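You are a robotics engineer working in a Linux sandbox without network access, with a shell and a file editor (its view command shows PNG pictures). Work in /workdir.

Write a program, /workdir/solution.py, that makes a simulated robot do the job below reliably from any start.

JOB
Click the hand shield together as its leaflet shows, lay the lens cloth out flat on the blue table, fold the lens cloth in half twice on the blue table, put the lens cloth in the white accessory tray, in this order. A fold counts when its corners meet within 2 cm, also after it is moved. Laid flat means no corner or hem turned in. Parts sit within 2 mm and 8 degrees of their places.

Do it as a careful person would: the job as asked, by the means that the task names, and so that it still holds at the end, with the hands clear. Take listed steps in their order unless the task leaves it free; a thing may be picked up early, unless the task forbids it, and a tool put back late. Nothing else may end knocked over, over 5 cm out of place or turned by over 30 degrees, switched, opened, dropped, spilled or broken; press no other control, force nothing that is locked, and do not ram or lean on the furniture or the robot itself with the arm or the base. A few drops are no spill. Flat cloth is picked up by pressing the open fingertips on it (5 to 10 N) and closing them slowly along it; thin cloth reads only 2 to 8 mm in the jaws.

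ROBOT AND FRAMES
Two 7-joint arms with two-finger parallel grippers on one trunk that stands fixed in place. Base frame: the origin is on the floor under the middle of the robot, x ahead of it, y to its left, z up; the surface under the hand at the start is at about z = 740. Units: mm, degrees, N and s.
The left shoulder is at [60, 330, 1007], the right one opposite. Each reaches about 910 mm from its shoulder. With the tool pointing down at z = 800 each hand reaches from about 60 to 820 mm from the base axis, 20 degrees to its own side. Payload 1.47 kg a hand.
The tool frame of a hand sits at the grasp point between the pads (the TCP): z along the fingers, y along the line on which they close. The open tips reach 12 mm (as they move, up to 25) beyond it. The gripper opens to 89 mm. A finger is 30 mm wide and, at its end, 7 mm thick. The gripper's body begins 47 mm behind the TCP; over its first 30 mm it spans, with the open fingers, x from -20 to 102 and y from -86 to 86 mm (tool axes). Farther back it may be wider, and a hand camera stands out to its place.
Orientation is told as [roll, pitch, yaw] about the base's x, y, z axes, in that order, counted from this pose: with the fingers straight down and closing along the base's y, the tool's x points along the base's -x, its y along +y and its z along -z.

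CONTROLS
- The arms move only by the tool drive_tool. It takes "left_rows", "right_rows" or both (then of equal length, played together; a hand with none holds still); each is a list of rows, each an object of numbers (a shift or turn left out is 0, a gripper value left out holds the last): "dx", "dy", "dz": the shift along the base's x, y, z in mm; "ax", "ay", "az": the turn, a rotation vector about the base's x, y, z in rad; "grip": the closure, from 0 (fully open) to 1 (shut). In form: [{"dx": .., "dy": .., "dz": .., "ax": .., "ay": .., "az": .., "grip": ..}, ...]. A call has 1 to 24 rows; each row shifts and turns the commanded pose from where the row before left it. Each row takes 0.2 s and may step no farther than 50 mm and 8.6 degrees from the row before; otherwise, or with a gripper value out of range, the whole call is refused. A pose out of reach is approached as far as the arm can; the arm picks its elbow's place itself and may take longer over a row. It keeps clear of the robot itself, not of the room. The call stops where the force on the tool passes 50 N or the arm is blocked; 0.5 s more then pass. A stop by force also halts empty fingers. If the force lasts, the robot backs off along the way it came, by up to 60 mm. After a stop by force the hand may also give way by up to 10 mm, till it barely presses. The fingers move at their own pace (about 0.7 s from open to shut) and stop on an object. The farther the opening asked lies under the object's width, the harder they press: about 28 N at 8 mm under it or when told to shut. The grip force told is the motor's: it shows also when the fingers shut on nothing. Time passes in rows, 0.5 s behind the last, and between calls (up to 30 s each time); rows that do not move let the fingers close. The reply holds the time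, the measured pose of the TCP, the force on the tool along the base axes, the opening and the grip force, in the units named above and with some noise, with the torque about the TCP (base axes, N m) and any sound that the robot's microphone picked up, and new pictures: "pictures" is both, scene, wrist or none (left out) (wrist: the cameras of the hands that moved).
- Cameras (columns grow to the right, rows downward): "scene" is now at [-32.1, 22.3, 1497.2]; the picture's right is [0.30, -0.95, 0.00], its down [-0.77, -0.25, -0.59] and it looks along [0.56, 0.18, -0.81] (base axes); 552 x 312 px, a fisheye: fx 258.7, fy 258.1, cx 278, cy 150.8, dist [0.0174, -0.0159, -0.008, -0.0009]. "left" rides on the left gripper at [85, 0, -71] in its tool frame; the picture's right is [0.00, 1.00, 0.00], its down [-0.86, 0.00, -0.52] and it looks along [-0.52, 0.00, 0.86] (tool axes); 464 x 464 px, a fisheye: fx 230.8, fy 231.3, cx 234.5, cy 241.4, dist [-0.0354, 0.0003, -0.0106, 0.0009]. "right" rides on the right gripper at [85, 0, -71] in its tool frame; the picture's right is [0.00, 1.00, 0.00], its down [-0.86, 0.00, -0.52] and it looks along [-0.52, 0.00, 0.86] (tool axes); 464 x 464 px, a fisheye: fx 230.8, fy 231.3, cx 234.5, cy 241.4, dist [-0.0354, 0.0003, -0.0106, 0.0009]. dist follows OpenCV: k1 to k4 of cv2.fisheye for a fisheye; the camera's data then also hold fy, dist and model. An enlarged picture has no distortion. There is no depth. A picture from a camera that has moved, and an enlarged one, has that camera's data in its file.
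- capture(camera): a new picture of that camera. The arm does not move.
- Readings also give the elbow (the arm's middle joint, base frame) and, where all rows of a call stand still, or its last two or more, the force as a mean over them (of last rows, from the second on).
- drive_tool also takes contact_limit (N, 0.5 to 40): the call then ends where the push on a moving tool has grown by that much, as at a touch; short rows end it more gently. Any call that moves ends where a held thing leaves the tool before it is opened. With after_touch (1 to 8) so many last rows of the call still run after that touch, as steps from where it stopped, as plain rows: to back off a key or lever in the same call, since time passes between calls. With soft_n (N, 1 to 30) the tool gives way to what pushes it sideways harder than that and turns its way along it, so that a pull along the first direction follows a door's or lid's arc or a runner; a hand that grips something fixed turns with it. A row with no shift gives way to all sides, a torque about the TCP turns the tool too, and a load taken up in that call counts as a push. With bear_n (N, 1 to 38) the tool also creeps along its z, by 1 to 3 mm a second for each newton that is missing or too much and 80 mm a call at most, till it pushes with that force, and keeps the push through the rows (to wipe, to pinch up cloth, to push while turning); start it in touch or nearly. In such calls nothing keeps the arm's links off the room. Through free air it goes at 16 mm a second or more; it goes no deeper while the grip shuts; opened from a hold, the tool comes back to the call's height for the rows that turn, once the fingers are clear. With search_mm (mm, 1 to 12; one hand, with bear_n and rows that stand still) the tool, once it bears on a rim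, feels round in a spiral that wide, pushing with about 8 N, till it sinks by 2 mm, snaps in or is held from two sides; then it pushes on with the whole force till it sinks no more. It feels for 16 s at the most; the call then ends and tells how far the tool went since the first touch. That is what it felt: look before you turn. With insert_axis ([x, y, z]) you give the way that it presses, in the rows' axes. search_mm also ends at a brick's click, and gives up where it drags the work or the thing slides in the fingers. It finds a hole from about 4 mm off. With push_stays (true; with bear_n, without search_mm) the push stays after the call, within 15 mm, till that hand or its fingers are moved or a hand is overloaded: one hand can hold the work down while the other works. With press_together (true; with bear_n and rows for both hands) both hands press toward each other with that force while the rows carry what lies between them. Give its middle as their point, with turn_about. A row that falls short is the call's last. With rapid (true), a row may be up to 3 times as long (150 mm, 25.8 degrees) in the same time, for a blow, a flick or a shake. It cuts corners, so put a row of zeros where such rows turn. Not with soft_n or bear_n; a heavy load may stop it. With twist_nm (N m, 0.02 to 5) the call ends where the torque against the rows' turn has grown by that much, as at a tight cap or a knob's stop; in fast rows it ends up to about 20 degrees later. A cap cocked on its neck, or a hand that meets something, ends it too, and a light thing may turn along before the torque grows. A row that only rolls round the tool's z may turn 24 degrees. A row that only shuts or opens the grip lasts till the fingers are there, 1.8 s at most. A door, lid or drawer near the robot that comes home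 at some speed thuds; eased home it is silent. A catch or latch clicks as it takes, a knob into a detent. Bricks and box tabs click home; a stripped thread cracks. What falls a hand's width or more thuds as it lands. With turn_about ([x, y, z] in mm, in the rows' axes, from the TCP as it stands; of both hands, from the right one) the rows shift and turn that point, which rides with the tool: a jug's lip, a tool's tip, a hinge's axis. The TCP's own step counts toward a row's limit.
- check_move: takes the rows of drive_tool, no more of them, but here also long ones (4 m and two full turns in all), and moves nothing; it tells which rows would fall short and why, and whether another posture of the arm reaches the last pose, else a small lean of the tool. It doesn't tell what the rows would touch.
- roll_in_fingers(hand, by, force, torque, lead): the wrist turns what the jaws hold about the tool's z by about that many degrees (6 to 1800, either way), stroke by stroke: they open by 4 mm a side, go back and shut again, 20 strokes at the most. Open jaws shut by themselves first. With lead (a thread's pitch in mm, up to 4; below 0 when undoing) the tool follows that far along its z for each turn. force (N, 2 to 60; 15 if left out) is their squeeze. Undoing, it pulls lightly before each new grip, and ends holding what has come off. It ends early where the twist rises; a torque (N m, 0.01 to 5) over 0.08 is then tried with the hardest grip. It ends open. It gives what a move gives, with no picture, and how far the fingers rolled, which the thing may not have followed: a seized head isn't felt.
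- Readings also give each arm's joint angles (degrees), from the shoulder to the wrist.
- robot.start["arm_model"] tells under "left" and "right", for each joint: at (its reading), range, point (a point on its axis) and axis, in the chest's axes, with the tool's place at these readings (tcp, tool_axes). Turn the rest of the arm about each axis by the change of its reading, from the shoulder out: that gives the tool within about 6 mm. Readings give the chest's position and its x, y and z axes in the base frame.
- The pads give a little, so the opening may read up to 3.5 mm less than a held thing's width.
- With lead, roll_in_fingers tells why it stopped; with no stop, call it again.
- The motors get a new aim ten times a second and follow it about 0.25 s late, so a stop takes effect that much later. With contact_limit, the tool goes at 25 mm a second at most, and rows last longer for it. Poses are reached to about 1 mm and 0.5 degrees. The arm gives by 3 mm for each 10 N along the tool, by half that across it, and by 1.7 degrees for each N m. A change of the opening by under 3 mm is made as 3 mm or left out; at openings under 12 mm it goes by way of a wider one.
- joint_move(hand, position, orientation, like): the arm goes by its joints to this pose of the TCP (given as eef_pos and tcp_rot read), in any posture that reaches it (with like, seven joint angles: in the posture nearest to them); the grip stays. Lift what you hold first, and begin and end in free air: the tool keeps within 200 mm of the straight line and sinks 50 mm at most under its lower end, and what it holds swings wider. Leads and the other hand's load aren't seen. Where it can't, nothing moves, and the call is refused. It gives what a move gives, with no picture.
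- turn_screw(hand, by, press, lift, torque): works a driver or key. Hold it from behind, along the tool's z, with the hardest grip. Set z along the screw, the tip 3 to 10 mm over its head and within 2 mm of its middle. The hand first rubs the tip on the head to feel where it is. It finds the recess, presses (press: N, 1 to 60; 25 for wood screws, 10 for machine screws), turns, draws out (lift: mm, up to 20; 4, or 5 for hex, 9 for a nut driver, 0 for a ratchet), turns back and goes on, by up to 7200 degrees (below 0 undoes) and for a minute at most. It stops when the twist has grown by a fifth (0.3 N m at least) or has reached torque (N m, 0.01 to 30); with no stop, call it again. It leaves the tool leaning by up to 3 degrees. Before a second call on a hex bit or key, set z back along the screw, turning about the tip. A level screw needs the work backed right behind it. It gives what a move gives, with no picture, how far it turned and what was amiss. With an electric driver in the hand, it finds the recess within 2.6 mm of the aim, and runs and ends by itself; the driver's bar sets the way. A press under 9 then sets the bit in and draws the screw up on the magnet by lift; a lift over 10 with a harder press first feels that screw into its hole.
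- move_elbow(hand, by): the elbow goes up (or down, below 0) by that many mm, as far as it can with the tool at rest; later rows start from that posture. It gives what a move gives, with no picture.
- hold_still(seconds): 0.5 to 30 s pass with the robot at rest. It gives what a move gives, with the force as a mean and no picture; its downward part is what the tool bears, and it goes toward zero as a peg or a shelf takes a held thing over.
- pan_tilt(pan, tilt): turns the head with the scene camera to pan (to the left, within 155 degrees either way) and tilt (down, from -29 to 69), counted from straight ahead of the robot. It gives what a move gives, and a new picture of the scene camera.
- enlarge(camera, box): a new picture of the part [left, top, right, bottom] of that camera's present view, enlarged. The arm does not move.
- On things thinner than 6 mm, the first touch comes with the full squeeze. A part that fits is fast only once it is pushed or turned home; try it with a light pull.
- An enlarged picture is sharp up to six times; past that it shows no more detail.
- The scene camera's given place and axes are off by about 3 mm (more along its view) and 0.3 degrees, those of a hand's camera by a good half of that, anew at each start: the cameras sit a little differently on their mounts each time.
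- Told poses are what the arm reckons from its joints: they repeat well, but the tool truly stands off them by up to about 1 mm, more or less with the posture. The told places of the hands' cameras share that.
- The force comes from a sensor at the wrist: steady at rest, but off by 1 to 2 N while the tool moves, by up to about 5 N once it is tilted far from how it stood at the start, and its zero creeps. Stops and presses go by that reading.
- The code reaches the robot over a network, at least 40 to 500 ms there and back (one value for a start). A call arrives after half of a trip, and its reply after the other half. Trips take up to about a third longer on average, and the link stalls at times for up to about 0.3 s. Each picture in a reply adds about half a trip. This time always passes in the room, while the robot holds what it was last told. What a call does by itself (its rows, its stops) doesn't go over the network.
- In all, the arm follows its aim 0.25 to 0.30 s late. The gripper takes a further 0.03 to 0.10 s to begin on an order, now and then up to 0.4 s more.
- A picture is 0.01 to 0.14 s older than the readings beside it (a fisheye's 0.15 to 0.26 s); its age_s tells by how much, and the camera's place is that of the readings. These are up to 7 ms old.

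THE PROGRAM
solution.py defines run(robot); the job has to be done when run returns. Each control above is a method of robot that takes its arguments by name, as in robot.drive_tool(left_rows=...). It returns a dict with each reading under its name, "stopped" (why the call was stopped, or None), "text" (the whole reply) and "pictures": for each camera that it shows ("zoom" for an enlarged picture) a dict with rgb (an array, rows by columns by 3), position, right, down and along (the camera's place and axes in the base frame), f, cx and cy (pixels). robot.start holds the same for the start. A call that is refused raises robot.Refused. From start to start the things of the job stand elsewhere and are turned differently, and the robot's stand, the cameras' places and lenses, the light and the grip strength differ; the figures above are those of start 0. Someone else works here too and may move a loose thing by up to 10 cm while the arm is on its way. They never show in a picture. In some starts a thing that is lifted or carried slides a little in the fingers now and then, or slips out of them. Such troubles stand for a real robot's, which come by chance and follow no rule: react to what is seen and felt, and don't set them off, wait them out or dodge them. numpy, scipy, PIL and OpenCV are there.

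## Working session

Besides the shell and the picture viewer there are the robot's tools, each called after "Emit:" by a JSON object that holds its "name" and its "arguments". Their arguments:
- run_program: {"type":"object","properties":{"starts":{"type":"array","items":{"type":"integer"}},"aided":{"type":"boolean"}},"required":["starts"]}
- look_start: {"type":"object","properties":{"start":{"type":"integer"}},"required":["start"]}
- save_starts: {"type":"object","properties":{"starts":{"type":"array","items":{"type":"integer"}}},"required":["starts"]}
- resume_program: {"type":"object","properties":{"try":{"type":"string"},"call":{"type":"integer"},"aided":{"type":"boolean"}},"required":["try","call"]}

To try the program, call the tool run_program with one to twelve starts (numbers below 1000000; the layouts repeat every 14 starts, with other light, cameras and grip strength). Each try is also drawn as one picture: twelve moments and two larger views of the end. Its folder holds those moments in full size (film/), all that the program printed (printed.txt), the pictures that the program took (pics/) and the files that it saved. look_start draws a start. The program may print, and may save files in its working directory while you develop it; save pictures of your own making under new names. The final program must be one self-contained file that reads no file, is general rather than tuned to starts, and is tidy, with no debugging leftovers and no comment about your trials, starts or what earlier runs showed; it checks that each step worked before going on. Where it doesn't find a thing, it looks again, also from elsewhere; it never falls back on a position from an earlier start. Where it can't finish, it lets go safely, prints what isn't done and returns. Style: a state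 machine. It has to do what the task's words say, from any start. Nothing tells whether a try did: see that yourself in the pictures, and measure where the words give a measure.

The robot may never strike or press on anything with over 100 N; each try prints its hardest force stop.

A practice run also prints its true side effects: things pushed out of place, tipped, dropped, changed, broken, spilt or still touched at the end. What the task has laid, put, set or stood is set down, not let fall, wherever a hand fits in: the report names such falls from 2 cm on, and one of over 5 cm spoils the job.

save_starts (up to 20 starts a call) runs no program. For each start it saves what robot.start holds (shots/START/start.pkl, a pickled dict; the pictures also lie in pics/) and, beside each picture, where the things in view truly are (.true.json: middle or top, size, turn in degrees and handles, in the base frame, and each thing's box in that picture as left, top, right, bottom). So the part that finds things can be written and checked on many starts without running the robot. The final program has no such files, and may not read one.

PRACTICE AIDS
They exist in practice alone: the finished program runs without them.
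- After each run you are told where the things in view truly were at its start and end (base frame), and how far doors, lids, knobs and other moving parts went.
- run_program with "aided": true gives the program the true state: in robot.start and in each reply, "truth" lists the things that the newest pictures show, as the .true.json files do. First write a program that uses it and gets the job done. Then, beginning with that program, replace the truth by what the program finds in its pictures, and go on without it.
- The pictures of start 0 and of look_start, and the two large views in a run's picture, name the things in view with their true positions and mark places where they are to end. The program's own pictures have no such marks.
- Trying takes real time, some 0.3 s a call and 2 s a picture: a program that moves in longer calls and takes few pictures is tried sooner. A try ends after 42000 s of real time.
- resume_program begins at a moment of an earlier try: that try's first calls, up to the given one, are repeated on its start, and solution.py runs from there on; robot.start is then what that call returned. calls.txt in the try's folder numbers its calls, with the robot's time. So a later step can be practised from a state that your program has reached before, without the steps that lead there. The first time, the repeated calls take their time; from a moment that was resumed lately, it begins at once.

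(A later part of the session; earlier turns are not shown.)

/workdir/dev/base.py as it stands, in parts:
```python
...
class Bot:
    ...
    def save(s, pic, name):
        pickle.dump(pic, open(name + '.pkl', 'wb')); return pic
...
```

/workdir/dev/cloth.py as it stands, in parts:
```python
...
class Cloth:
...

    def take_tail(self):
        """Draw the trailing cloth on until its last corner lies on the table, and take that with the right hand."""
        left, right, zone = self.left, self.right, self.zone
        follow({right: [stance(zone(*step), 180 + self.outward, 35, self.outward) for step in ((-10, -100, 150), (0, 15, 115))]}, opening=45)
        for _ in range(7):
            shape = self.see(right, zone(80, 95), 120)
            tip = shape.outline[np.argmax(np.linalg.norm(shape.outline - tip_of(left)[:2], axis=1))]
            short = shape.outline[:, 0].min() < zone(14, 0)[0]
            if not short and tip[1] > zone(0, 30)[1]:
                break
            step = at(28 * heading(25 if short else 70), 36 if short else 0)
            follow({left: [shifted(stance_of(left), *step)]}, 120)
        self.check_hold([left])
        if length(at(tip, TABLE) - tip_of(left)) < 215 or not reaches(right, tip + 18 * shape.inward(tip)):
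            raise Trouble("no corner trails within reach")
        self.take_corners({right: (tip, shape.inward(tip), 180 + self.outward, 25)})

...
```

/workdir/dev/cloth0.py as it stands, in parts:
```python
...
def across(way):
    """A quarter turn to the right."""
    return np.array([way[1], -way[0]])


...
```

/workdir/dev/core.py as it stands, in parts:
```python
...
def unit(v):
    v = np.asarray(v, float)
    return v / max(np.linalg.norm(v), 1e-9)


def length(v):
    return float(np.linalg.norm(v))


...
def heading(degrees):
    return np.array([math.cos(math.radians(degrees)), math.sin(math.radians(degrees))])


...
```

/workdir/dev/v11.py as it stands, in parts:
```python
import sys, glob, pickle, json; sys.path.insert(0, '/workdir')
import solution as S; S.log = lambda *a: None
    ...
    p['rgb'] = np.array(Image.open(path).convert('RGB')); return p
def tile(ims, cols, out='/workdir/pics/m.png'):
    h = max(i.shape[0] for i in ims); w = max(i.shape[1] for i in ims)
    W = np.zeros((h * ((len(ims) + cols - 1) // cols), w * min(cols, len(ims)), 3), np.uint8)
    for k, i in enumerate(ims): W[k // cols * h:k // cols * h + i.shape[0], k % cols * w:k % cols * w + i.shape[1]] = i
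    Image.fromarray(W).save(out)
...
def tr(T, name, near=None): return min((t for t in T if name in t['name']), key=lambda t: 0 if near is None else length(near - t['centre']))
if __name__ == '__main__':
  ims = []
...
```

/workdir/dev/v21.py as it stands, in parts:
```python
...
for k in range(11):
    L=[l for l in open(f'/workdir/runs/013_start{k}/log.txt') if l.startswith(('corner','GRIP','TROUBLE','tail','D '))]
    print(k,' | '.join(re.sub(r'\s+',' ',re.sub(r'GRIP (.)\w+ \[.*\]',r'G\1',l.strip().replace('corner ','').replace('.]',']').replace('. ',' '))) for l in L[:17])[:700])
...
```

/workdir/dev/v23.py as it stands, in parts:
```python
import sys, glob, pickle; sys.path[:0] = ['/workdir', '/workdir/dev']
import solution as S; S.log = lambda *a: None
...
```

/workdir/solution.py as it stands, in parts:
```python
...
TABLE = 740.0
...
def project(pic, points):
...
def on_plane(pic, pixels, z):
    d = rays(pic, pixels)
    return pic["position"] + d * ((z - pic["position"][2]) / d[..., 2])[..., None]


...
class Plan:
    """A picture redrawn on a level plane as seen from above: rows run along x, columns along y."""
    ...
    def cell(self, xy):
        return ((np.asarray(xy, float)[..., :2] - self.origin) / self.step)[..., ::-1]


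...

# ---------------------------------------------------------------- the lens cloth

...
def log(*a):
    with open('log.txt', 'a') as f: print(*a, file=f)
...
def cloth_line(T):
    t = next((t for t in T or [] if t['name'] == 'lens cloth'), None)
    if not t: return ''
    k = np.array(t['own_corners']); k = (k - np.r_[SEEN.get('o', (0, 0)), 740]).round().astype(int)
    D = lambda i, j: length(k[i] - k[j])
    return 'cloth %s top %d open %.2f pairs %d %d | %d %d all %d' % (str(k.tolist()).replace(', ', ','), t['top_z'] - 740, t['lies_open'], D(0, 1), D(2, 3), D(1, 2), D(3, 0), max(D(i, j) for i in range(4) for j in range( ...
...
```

```bash
cd /workdir/dev; cat v11.py | head -30; cat > pv.py <<'E'
# plan views of saved looks: pv.py cols half step  run:start:picnum[@u,v] ...
import sys, glob, pickle, re; sys.path[:0] = ['/workdir', '/workdir/dev']
import solution as S; S.log = lambda *a: None
from solution import *
from PIL import Image
np.set_printoptions(suppress=True, precision=1, linewidth=200)
def zone_in(d):
    for l in open(d + '/log.txt'):
        if l.startswith('zone'): return np.array([float(x) for x in re.findall(r'[-\d.]+', l)])
    k = int(d.split('start')[-1]) % 14
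    return np.array((320, 322.5) if k in (0, 2, 3, 6, 9, 10) else (370, 122.5) if k in (7, 11) else (370, 172.5))
def load(spec):
    r, s, n = spec.split(':'); d = f'/workdir/runs/{int(r):03d}_start{s}'
    f = glob.glob(f'{d}/p_{int(n):03d}_*.pkl')[0]; return (*pickle.load(open(f, 'rb')), zone_in(d), f)
def corners_of(T):
    t = next((t for t in T or [] if t['name'] == 'lens cloth'), None)
    return None if t is None else np.array(t['own_corners'])
def view(spec, half, step, mark=True):
    spec, _, c = spec.partition('@'); pic, pos, axes, op, T, o, f = load(spec)
    if c == 'raw': im = cv2.resize(pic['rgb'], (int(2 * half / step) + 1,) * 2); P = None
    else:
        c = o + [float(x) for x in c.split(',')] if c else on_plane(pic, np.array(pic['rgb'].shape[1::-1]) / 2, TABLE)[:2] if pic.get('model') != 'fisheye' else o + [160, 170]
        P = Plan(pic, c, half, TABLE + 2, step); im = P.rgb.copy()
    K = corners_of(T)
    if mark and K is not None and P:
        for i, k in enumerate(K):
            q = P.cell(on_plane(pic, project(pic, k), TABLE + 2)).astype(int); cv2.circle(im, tuple(map(int, q)), 2, [(255, 0, 0), (0, 160, 0), (0, 0, 255), (200, 0, 200)][i], -1)
    if P: im = np.ascontiguousarray(im[::-1, ::-1])
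    cv2.putText(im, spec, (3, 14), 0, 0.45, (0, 0, 0), 1); return im
def tile(ims, cols):
    h, w = max(i.shape[0] for i in ims), max(i.shape[1] for i in ims); out = np.zeros((-(-len(ims) // cols) * h, cols * w, 3), np.uint8)
    for n, im in enumerate(ims): out[n // cols * h:n // cols * h + im.shape[0], n % cols * w:n % cols * w + im.shape[1]] = im
    Image.fromarray(out).save('/workdir/pics/m.png')
if __name__ == '__main__':
    tile([view(s, float(sys.argv[2]), float(sys.argv[3])) for s in sys.argv[4:]], int(sys.argv[1]))
E
python3 pv.py 4 185 0.9 38:100:40 38:101:22 38:101:47 38:102:25 38:104:32 38:106:21 38:108:17 38:108:22
```

```text
import sys, glob, pickle, json; sys.path.insert(0, '/workdir')
import solution as S; S.log = lambda *a: None
from solution import *
from PIL import Image
np.set_printoptions(suppress=True, precision=2, linewidth=200)
def load(path):
    p = json.load(open(path.replace('.png', '.json')))
    for k in ('position', 'right', 'down', 'along', 'dist'):
        if k in p: p[k] = np.array(p[k])
    p['rgb'] = np.array(Image.open(path).convert('RGB')); return p
def tile(ims, cols, out='/workdir/pics/m.png'):
    h = max(i.shape[0] for i in ims); w = max(i.shape[1] for i in ims)
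    W = np.zeros((h * ((len(ims) + cols - 1) // cols), w * min(cols, len(ims)), 3), np.uint8)
    for k, i in enumerate(ims): W[k // cols * h:k // cols * h + i.shape[0], k % cols * w:k % cols * w + i.shape[1]] = i
    Image.fromarray(W).save(out)
def eye_of(run, left):
    z = sorted(glob.glob(run + '/pics/*_zoom.png'))[:4]; z = z[:2] if left else z[2:]
    class A: opening = 88.8; name = ''; eye = None
    class R:
        capture = lambda c: None
        enlarge = lambda c, b: load(z.pop(0))
    A.rig = R; calibrate(A); return A.eye
def draw(im, pic, model, pose, front=1e9, colour=(0, 255, 0)):
    e = model.edges(pic, pose); e = e[e[:, 0, 0] > model.size[0] / 2 - front]
    for q in project(pic, pose(e[:, 0])): cv2.circle(im, tuple(np.round(q).astype(int).tolist()), 1, colour, -1)
    return im
def tr(T, name, near=None): return min((t for t in T if name in t['name']), key=lambda t: 0 if near is None else length(near - t['centre']))
if __name__ == '__main__':
  ims = []
  for run in sorted(glob.glob('/workdir/runs/025_start*')):
```

View /workdir/pics/m.png

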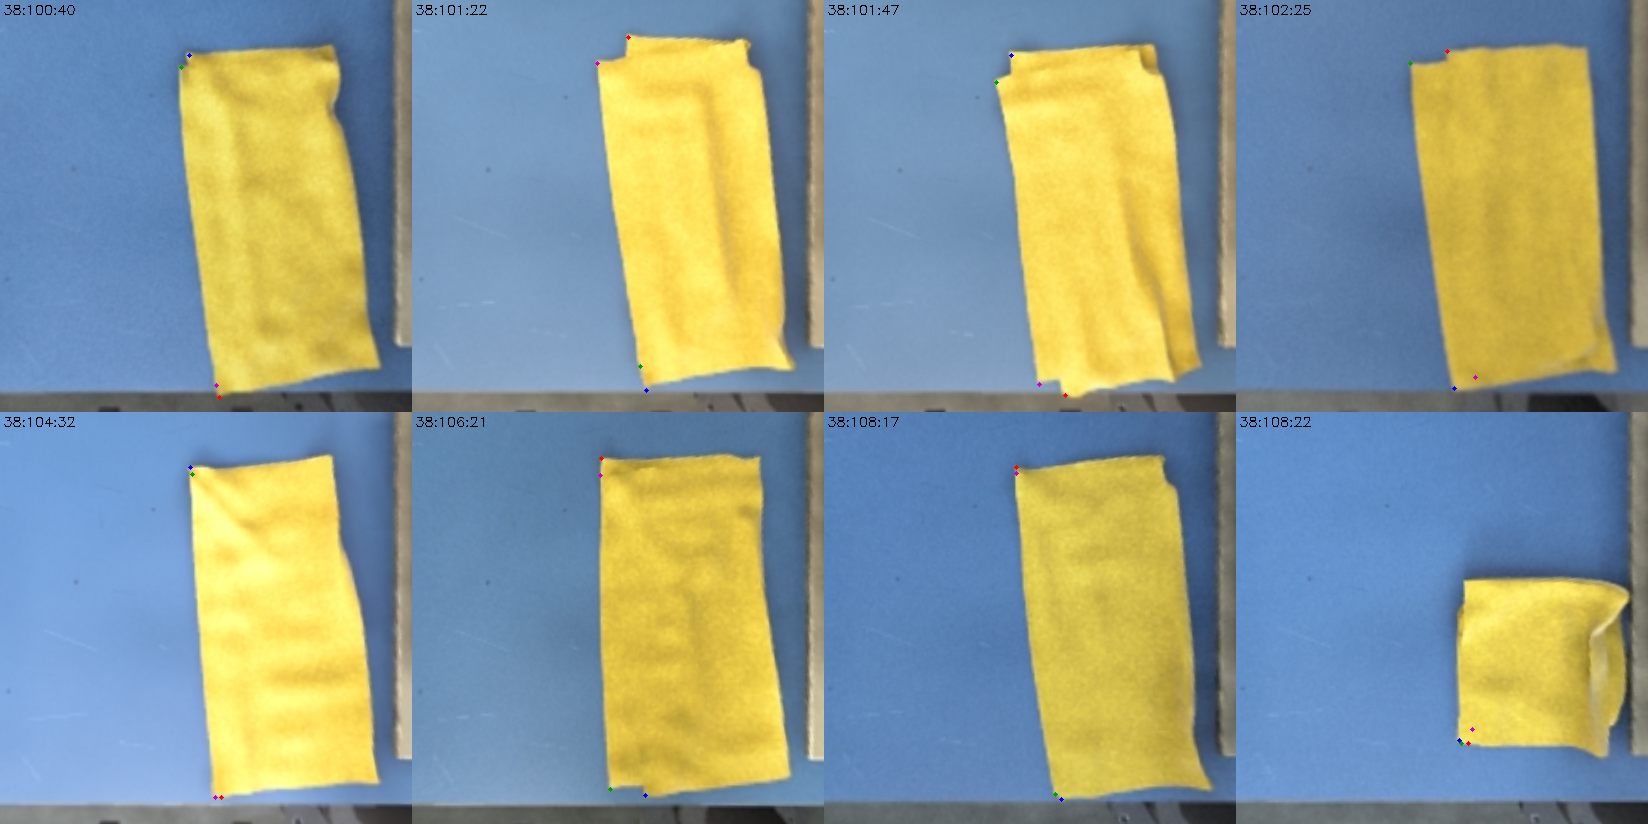

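```bash
cd /workdir/dev; cat > v25.py <<'E'
from pv import *
for k, n0, n1 in ((100, 39, 40), (101, 21, 22), (101, 46, 47), (102, 24, 25), (104, 31, 32), (106, 20, 21), (108, 16, 17)):
    pic, pos, axes, op, T, o, f = load(f'38:{k}:{n0}'); K = corners_of(T); K1 = corners_of(load(f'38:{k}:{n1}')[4])
    L = open(f.rsplit('/', 1)[0] + '/log.txt').read().split('\n'); i = next(i for i, l in enumerate(L) if l.startswith('  pic %03d' % n0))
    j = next(j for j in range(i, len(L)) if L[j].startswith('  pinch'))
    P = np.array([float(x) for x in re.findall(r'-?\d+', re.sub(r'=[\d.]+', '', L[j][11:]))]).reshape(2, 2) + o
    order = [np.argmax((K[:, :2] - K[:, :2].mean(0)) @ heading(a)) for a in (-135, 135, 45, -45)]; Q = K[order]; R = K1[order]
    e = unit((Q[3] - Q[0] + Q[2] - Q[1])[:2]); w = np.array([-e[1], e[0]])
    print(k, 'z', Q[:, 2] - 740, 'sides', [round(length(Q[i] - Q[i - 1])) for i in range(4)], end=' ')
    for p, a, b in ((P[0], 0, 3), (P[1], 1, 2)):
        line = heading(97); print('| from near %.1f far %.1f -> top-lower %.0f shear %.0f' % ((p - Q[a, :2]) @ e, (Q[b, :2] - p) @ e, (R[a] - R[b])[:2] @ line, (R[a] - R[b])[:2] @ across(line)), end=' ')
    print()
E
python3 v25.py; grep -A14 "== FOLD_ONCE" ../runs/038_start106/log.txt | cut -c1-330
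```

```text
100 z [ 5. 16. 11.  1.] sides [291, 285, 284, 294] | from near 146.8 far 144.3 -> top-lower -1 shear -8 | from near 139.0 far 144.5 -> top-lower 9 shear -13 
101 z [8. 1. 1. 1.] sides [291, 290, 294, 290] | from near 144.7 far 146.3 -> top-lower -3 shear -18 | from near 147.1 far 146.9 -> top-lower 29 shear -19 
101 z [1. 1. 6. 5.] sides [288, 280, 294, 294] | from near 146.5 far 141.4 -> top-lower -22 shear -13 | from near 149.3 far 144.8 -> top-lower 16 shear -22 
102 z [9. 1. 5. 1.] sides [288, 290, 287, 279] | from near 132.1 far 155.8 -> top-lower -19 shear 13 | from near 132.7 far 154.4 -> top-lower -34 shear 9 
104 z [2. 1. 1. 5.] sides [292, 289, 292, 287] | from near 146.1 far 145.9 -> top-lower 6 shear 3 | from near 144.5 far 147.5 -> top-lower 1 shear 7 
106 z [4. 1. 1. 5.] sides [294, 284, 295, 294] | from near 142.6 far 151.5 -> top-lower -30 shear -8 | from near 145.7 far 148.9 -> top-lower 3 shear -13 
108 z [1. 9. 1. 1.] sides [295, 288, 290, 293] | from near 146.2 far 148.8 -> top-lower -4 shear -6 | from near 145.3 far 144.8 -> top-lower 1 shear -7 
== FOLD_ONCE t179
t183.0 l [521.2,472.7,876.0] [-0.4,-12.1,-86.8] F[-0.3,-0.2,0.1] T[0.05,-0.04,0.01] w69.5/0.1 J[-28,11,6,117,12,55,64] r [536.7,211.2,879.4] [-0.7,29.9,-87.3] F[-0.2,0.3,0.0] T[-0.01,-0.03,-0.02] w44.9/0.0 J[20,47,32,79,0,39,-53]  
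t185.6 l [521.9,473.0,767.7] [-0.4,-12.1,-86.8] F[-0.3,-0.3,0.0] T[0.04,-0.04,0.0] w49.5/0.1 J[-29,24,8,121,12,39,62] r [536.3,213.6,771.0] [-0.7,29.9,-87.3] F[-0.2,0.1,0.1] T[0.01,-0.03,-0.02] w49.9/0.1 J[22,57,30,79,-1,29,-56]  
t186.8 l [523.2,473.8,766.3] [-0.3,-11.9,-86.9] F[-2.1,-1.7,8.7] T[0.11,0.02,0.03] w50.4/2.0 J[-29,24,8,121,12,39,62] r [537.2,214.4,767.9] [-0.5,30.1,-87.2] F[-0.8,-1.1,6.6] T[-0.03,0.05,-0.02] w50.4/1.2 J[22,58,30,79,-1,29,-56]  
t192.6 l [523.5,474.6,768.5] [-0.1,-11.9,-86.7] F[-2.3,-0.6,12.9] T[0.19,0.03,0.02] w4.4/3.7 J[-29,24,8,121,12,39,62] r [537.0,215.8,770.0] [-0.3,30.6,-87.3] F[-0.9,1.1,8.0] T[0.02,0.04,-0.02] w2.0/27.5 J[22,58,31,79,0,28,-56]  
t194.2 l [522.0,473.2,773.0] [-0.3,-12.0,-86.7] F[-0.2,-0.3,0.3] T[0.03,-0.02,0.01] w2.0/28.5 J[-29,23,8,121,12,40,62] r [536.5,213.7,774.0] [-0.7,30.2,-87.5] F[-0.2,0.1,0.0] T[0.01,-0.04,-0.03] w2.0/28.2 J[22,57,30,80,0,29,-55]  
  pinch 50 r[165  54]=2.0 l[152 297]=2.0
t197.8 l [321.9,512.7,922.7] [-0.1,-12.2,-90.2] F[-0.3,-0.5,0.0] T[0.06,-0.05,0.03] w2.0/27.8 J[-37,-20,-3,143,9,64,44] r [321.7,253.2,923.8] [-0.1,30.1,-89.7] F[-0.2,0.1,0.0] T[0.02,-0.04,-0.03] w2.0/28.2 J[30,23,36,110,2,23,-31]  
t200.6 l [384.8,512.3,835.7] [-0.1,-12.2,-90.2] F[-0.3,-0.2,0.1] T[0.01,-0.05,0.03] w2.0/28.0 J[-33,-1,0,141,13,47,45] r [384.3,253.7,837.0] [0.1,30.0,-89.8] F[-0.1,0.2,-0.2] T[0.02,-0.02,-0.02] w2.0/28.5 J[30,38,31,104,-2,17,-35]  
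  ct hang cloth [[-19,372,-45],[-2,80,-74],[-19,70,-43],[-12,360,-47]] top 86 open 0.16 pairs 293 290 | 36 14 all 302
t206.2 l [658.7,226.2,775.4] [-22.3,-11.3,-168.3] F[-2.4,0.4,-1.1] T[-0.01,-0.25,-0.07] w2.0/27.9 J[10,58,9,58,-22,84,32] r [408.1,194.1,775.8] [-22.4,10.8,-177.4] F[-0.2,0.1,0.1] T[0.0,-0.04,-0.01] w2.0/27.6 J[55,34,1,111,22,9,30]  
t208.8 l [665.9,216.5,841.6] [-22.3,-11.3,-168.3] F[-2.7,0.3,-1.3] T[0.04,-0.3,-0.12] w26.0/0.0 J[12,58,8,49,-21,94,30] r [402.9,183.3,843.1] [-22.4,10.8,-177.4] F[-0.3,0.0,0.2] T[0.01,-0.01,-0.02] w26.0/0.0 J[58,24,-2,115,20,16,33]  
t210.6 l [665.8,216.0,841.7] [-22.3,-11.3,-168.4] F[-2.3,0.1,-1.0] T[0.04,-0.25,-0.12] w26.0/0.1 J[12,58,8,49,-21,94,30] r [379.6,13.4,914.1] [-14.9,1.3,-175.6] F[-0.1,0.3,0.2] T[-0.03,-0.01,-0.01] w26.0/0.2 J[50,-2,-6,132,16,40,27]  
t212.8 l [665.8,216.3,841.7] [-22.3,-11.3,-168.4] F[-2.5,0.4,-0.8] T[-0.01,-0.28,-0.11] w26.0/0.2 J[12,58,8,49,-21,94,30] r [380.1,-60.2,1014.9] [0.1,-0.2,-134.9] F[-0.3,0.0,0.2] T[-0.01,-0.04,0.0] w26.0/0.1 J[52,-11,-11,120,-2,70,-2]  
t216.0 l [472.3,365.4,1010.9] [0.0,5.7,180.0] F[-0.3,-0.3,0.1] T[0.06,-0.05,0.0] w26.0/0.0 J[-13,-16,7,128,3,62,-7]  
```

```bash
cd /workdir/dev; python3 pv.py 4 50 0.25 38:100:42@raw 38:101:24@raw 38:102:26@raw 38:104:34@raw 38:106:22@raw 38:108:19@raw 38:108:23@raw 38:102:34@raw 38:101:53@raw 38:104:33@raw 38:108:20@raw 38:104:35@raw
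```

```text
(no output)
```

View /workdir/pics/m.png

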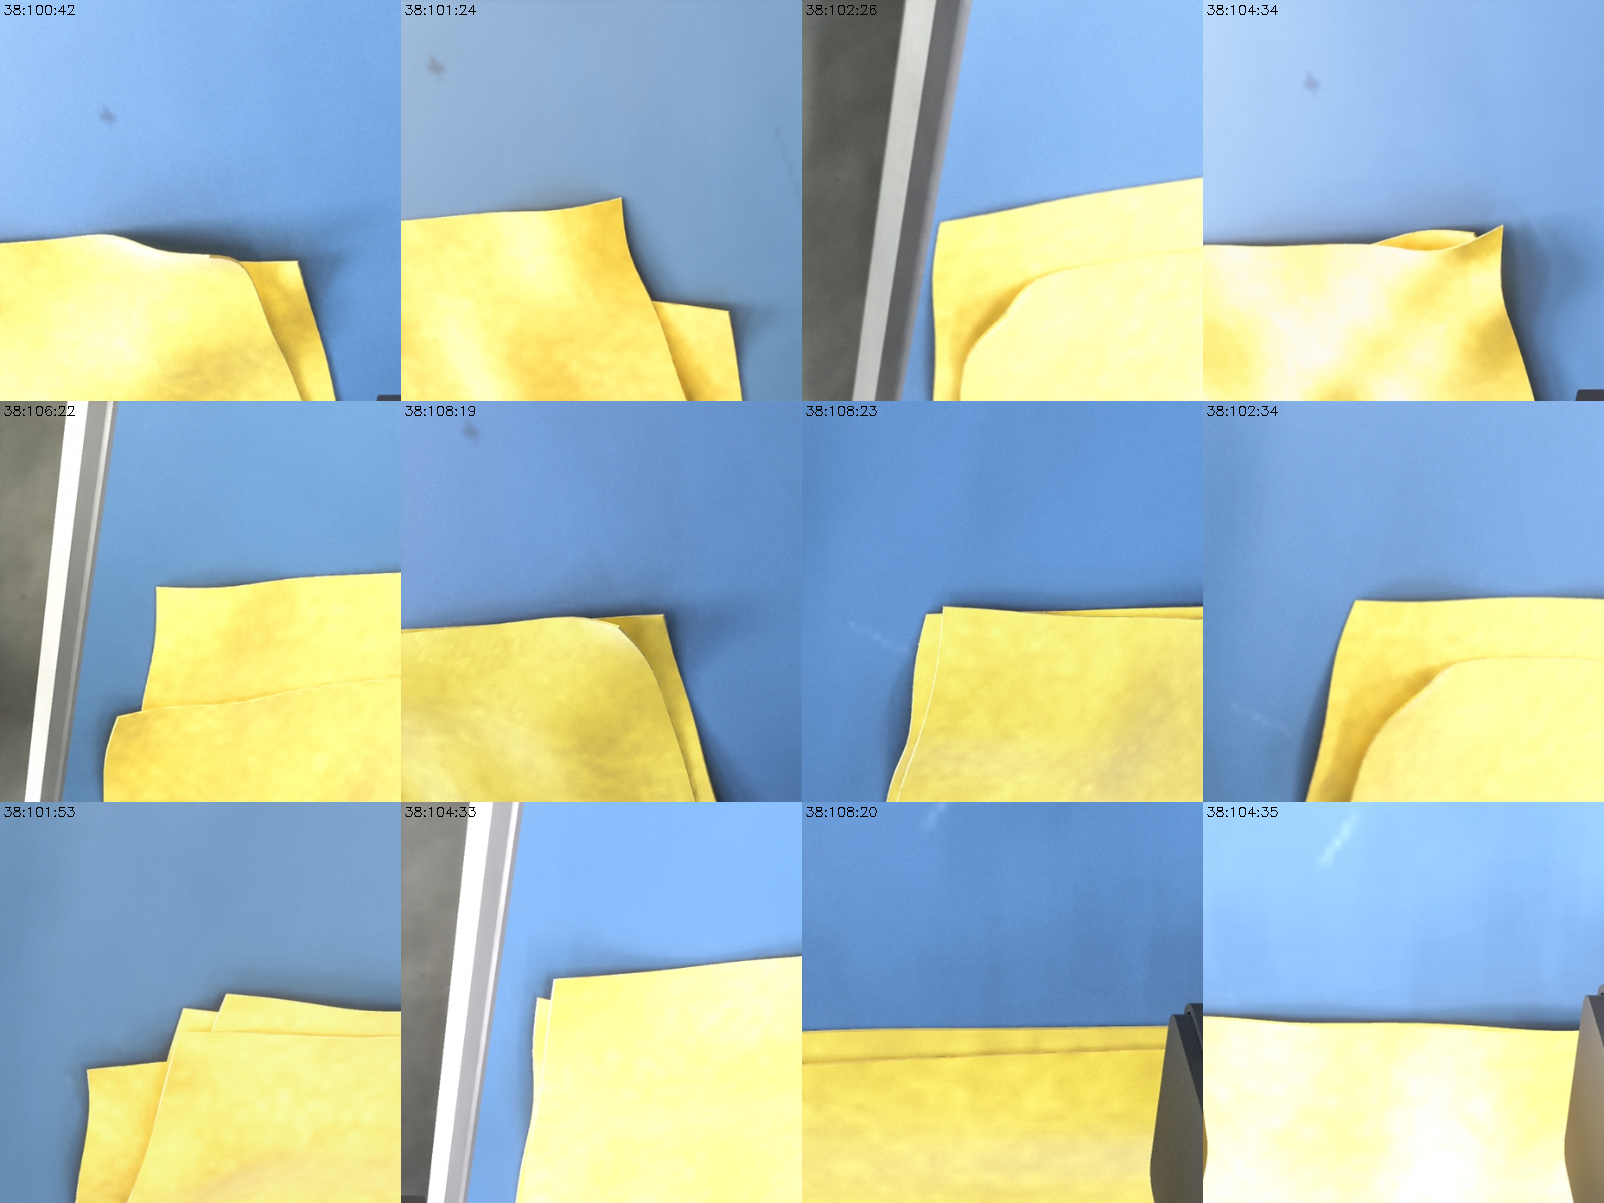

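```bash
cd /workdir/dev; cat > v26.py <<'E'
from pv import *
ims = []
for k in range(100, 112):
    L = [l for l in open(f'/workdir/runs/038_start{k}/log.txt') if not l.startswith('t')]
    last = sv = None
    for i, l in enumerate(L):
        m = re.match(r'  pic (\d+)_(\w+)', l)
        if m:
            if m[2] == 'survey': sv = int(m[1]); n = 0
            if m[2] == 'take_tail': n += 1
            last = int(m[1])
        if l.startswith('  pinch 44'): P = [float(x) for x in re.findall(r'-?\d+', re.sub(r'=[\d.]+', '', l[11:]))]
        if 'no corner trails' in l:
            a = view(f'38:{k}:{sv}@200,130', 160, 1.6); cv2.circle(a, (int(100 - (P[1] - 130) / 1.6), int(100 - (P[0] - 200) / 1.6)), 7, (0, 0, 0), 1)
            b = view(f'38:{k}:{last}@130,100', 160, 1.6); cv2.putText(b, str(n), (3, 30), 0, .5, (255, 255, 255)); ims += [a, b]
tile(ims, 8)
E
python3 v26.py
```

```text
(no output)
```

View /workdir/pics/m.png

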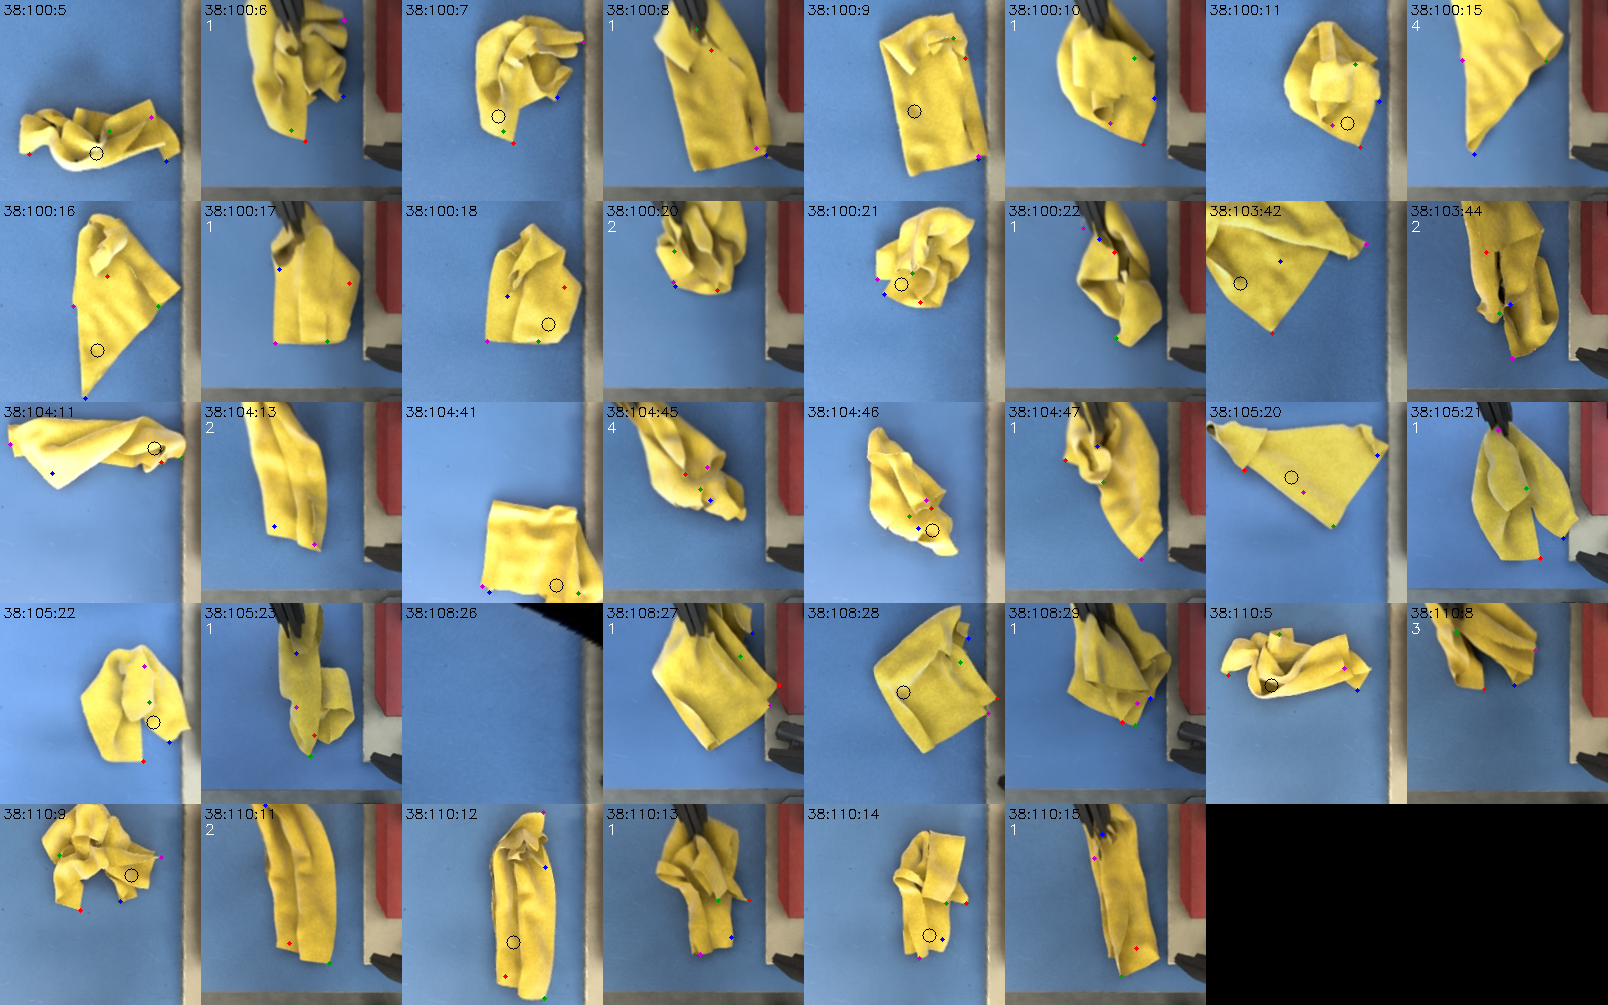

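```bash
cd /workdir; wc -l dev/*.py | tail -50
```

```text
    24 dev/sh2.py
    68 dev/shape.py
     9 dev/sv.py
    17 dev/t1.py
    26 dev/t10.py
    20 dev/t11.py
    13 dev/t12.py
    14 dev/t13.py
    12 dev/t2.py
    13 dev/t20.py
    34 dev/t21.py
     8 dev/t3.py
    15 dev/t4.py
    24 dev/t5.py
    10 dev/t6.py
    16 dev/t7.py
    18 dev/t8.py
    16 dev/t9.py
   209 dev/top.py
    86 dev/top_asm.py
    94 dev/tray.py
    14 dev/v1.py
     9 dev/v10.py
    44 dev/v11.py
    25 dev/v12.py
    35 dev/v13.py
    14 dev/v14.py
    11 dev/v15.py
    17 dev/v16.py
    14 dev/v17.py
    13 dev/v18.py
     9 dev/v19.py
    29 dev/v2.py
    13 dev/v20.py
    16 dev/v21.py
     8 dev/v22.py
    20 dev/v23.py
    13 dev/v24.py
    12 dev/v25.py
    16 dev/v26.py
    24 dev/v3.py
    21 dev/v4.py
    19 dev/v5.py
     8 dev/v6.py
    15 dev/v7.py
    10 dev/v8.py
    25 dev/v9.py
   240 dev/vis.py
   229 dev/vis_029.py
  8433 total
```

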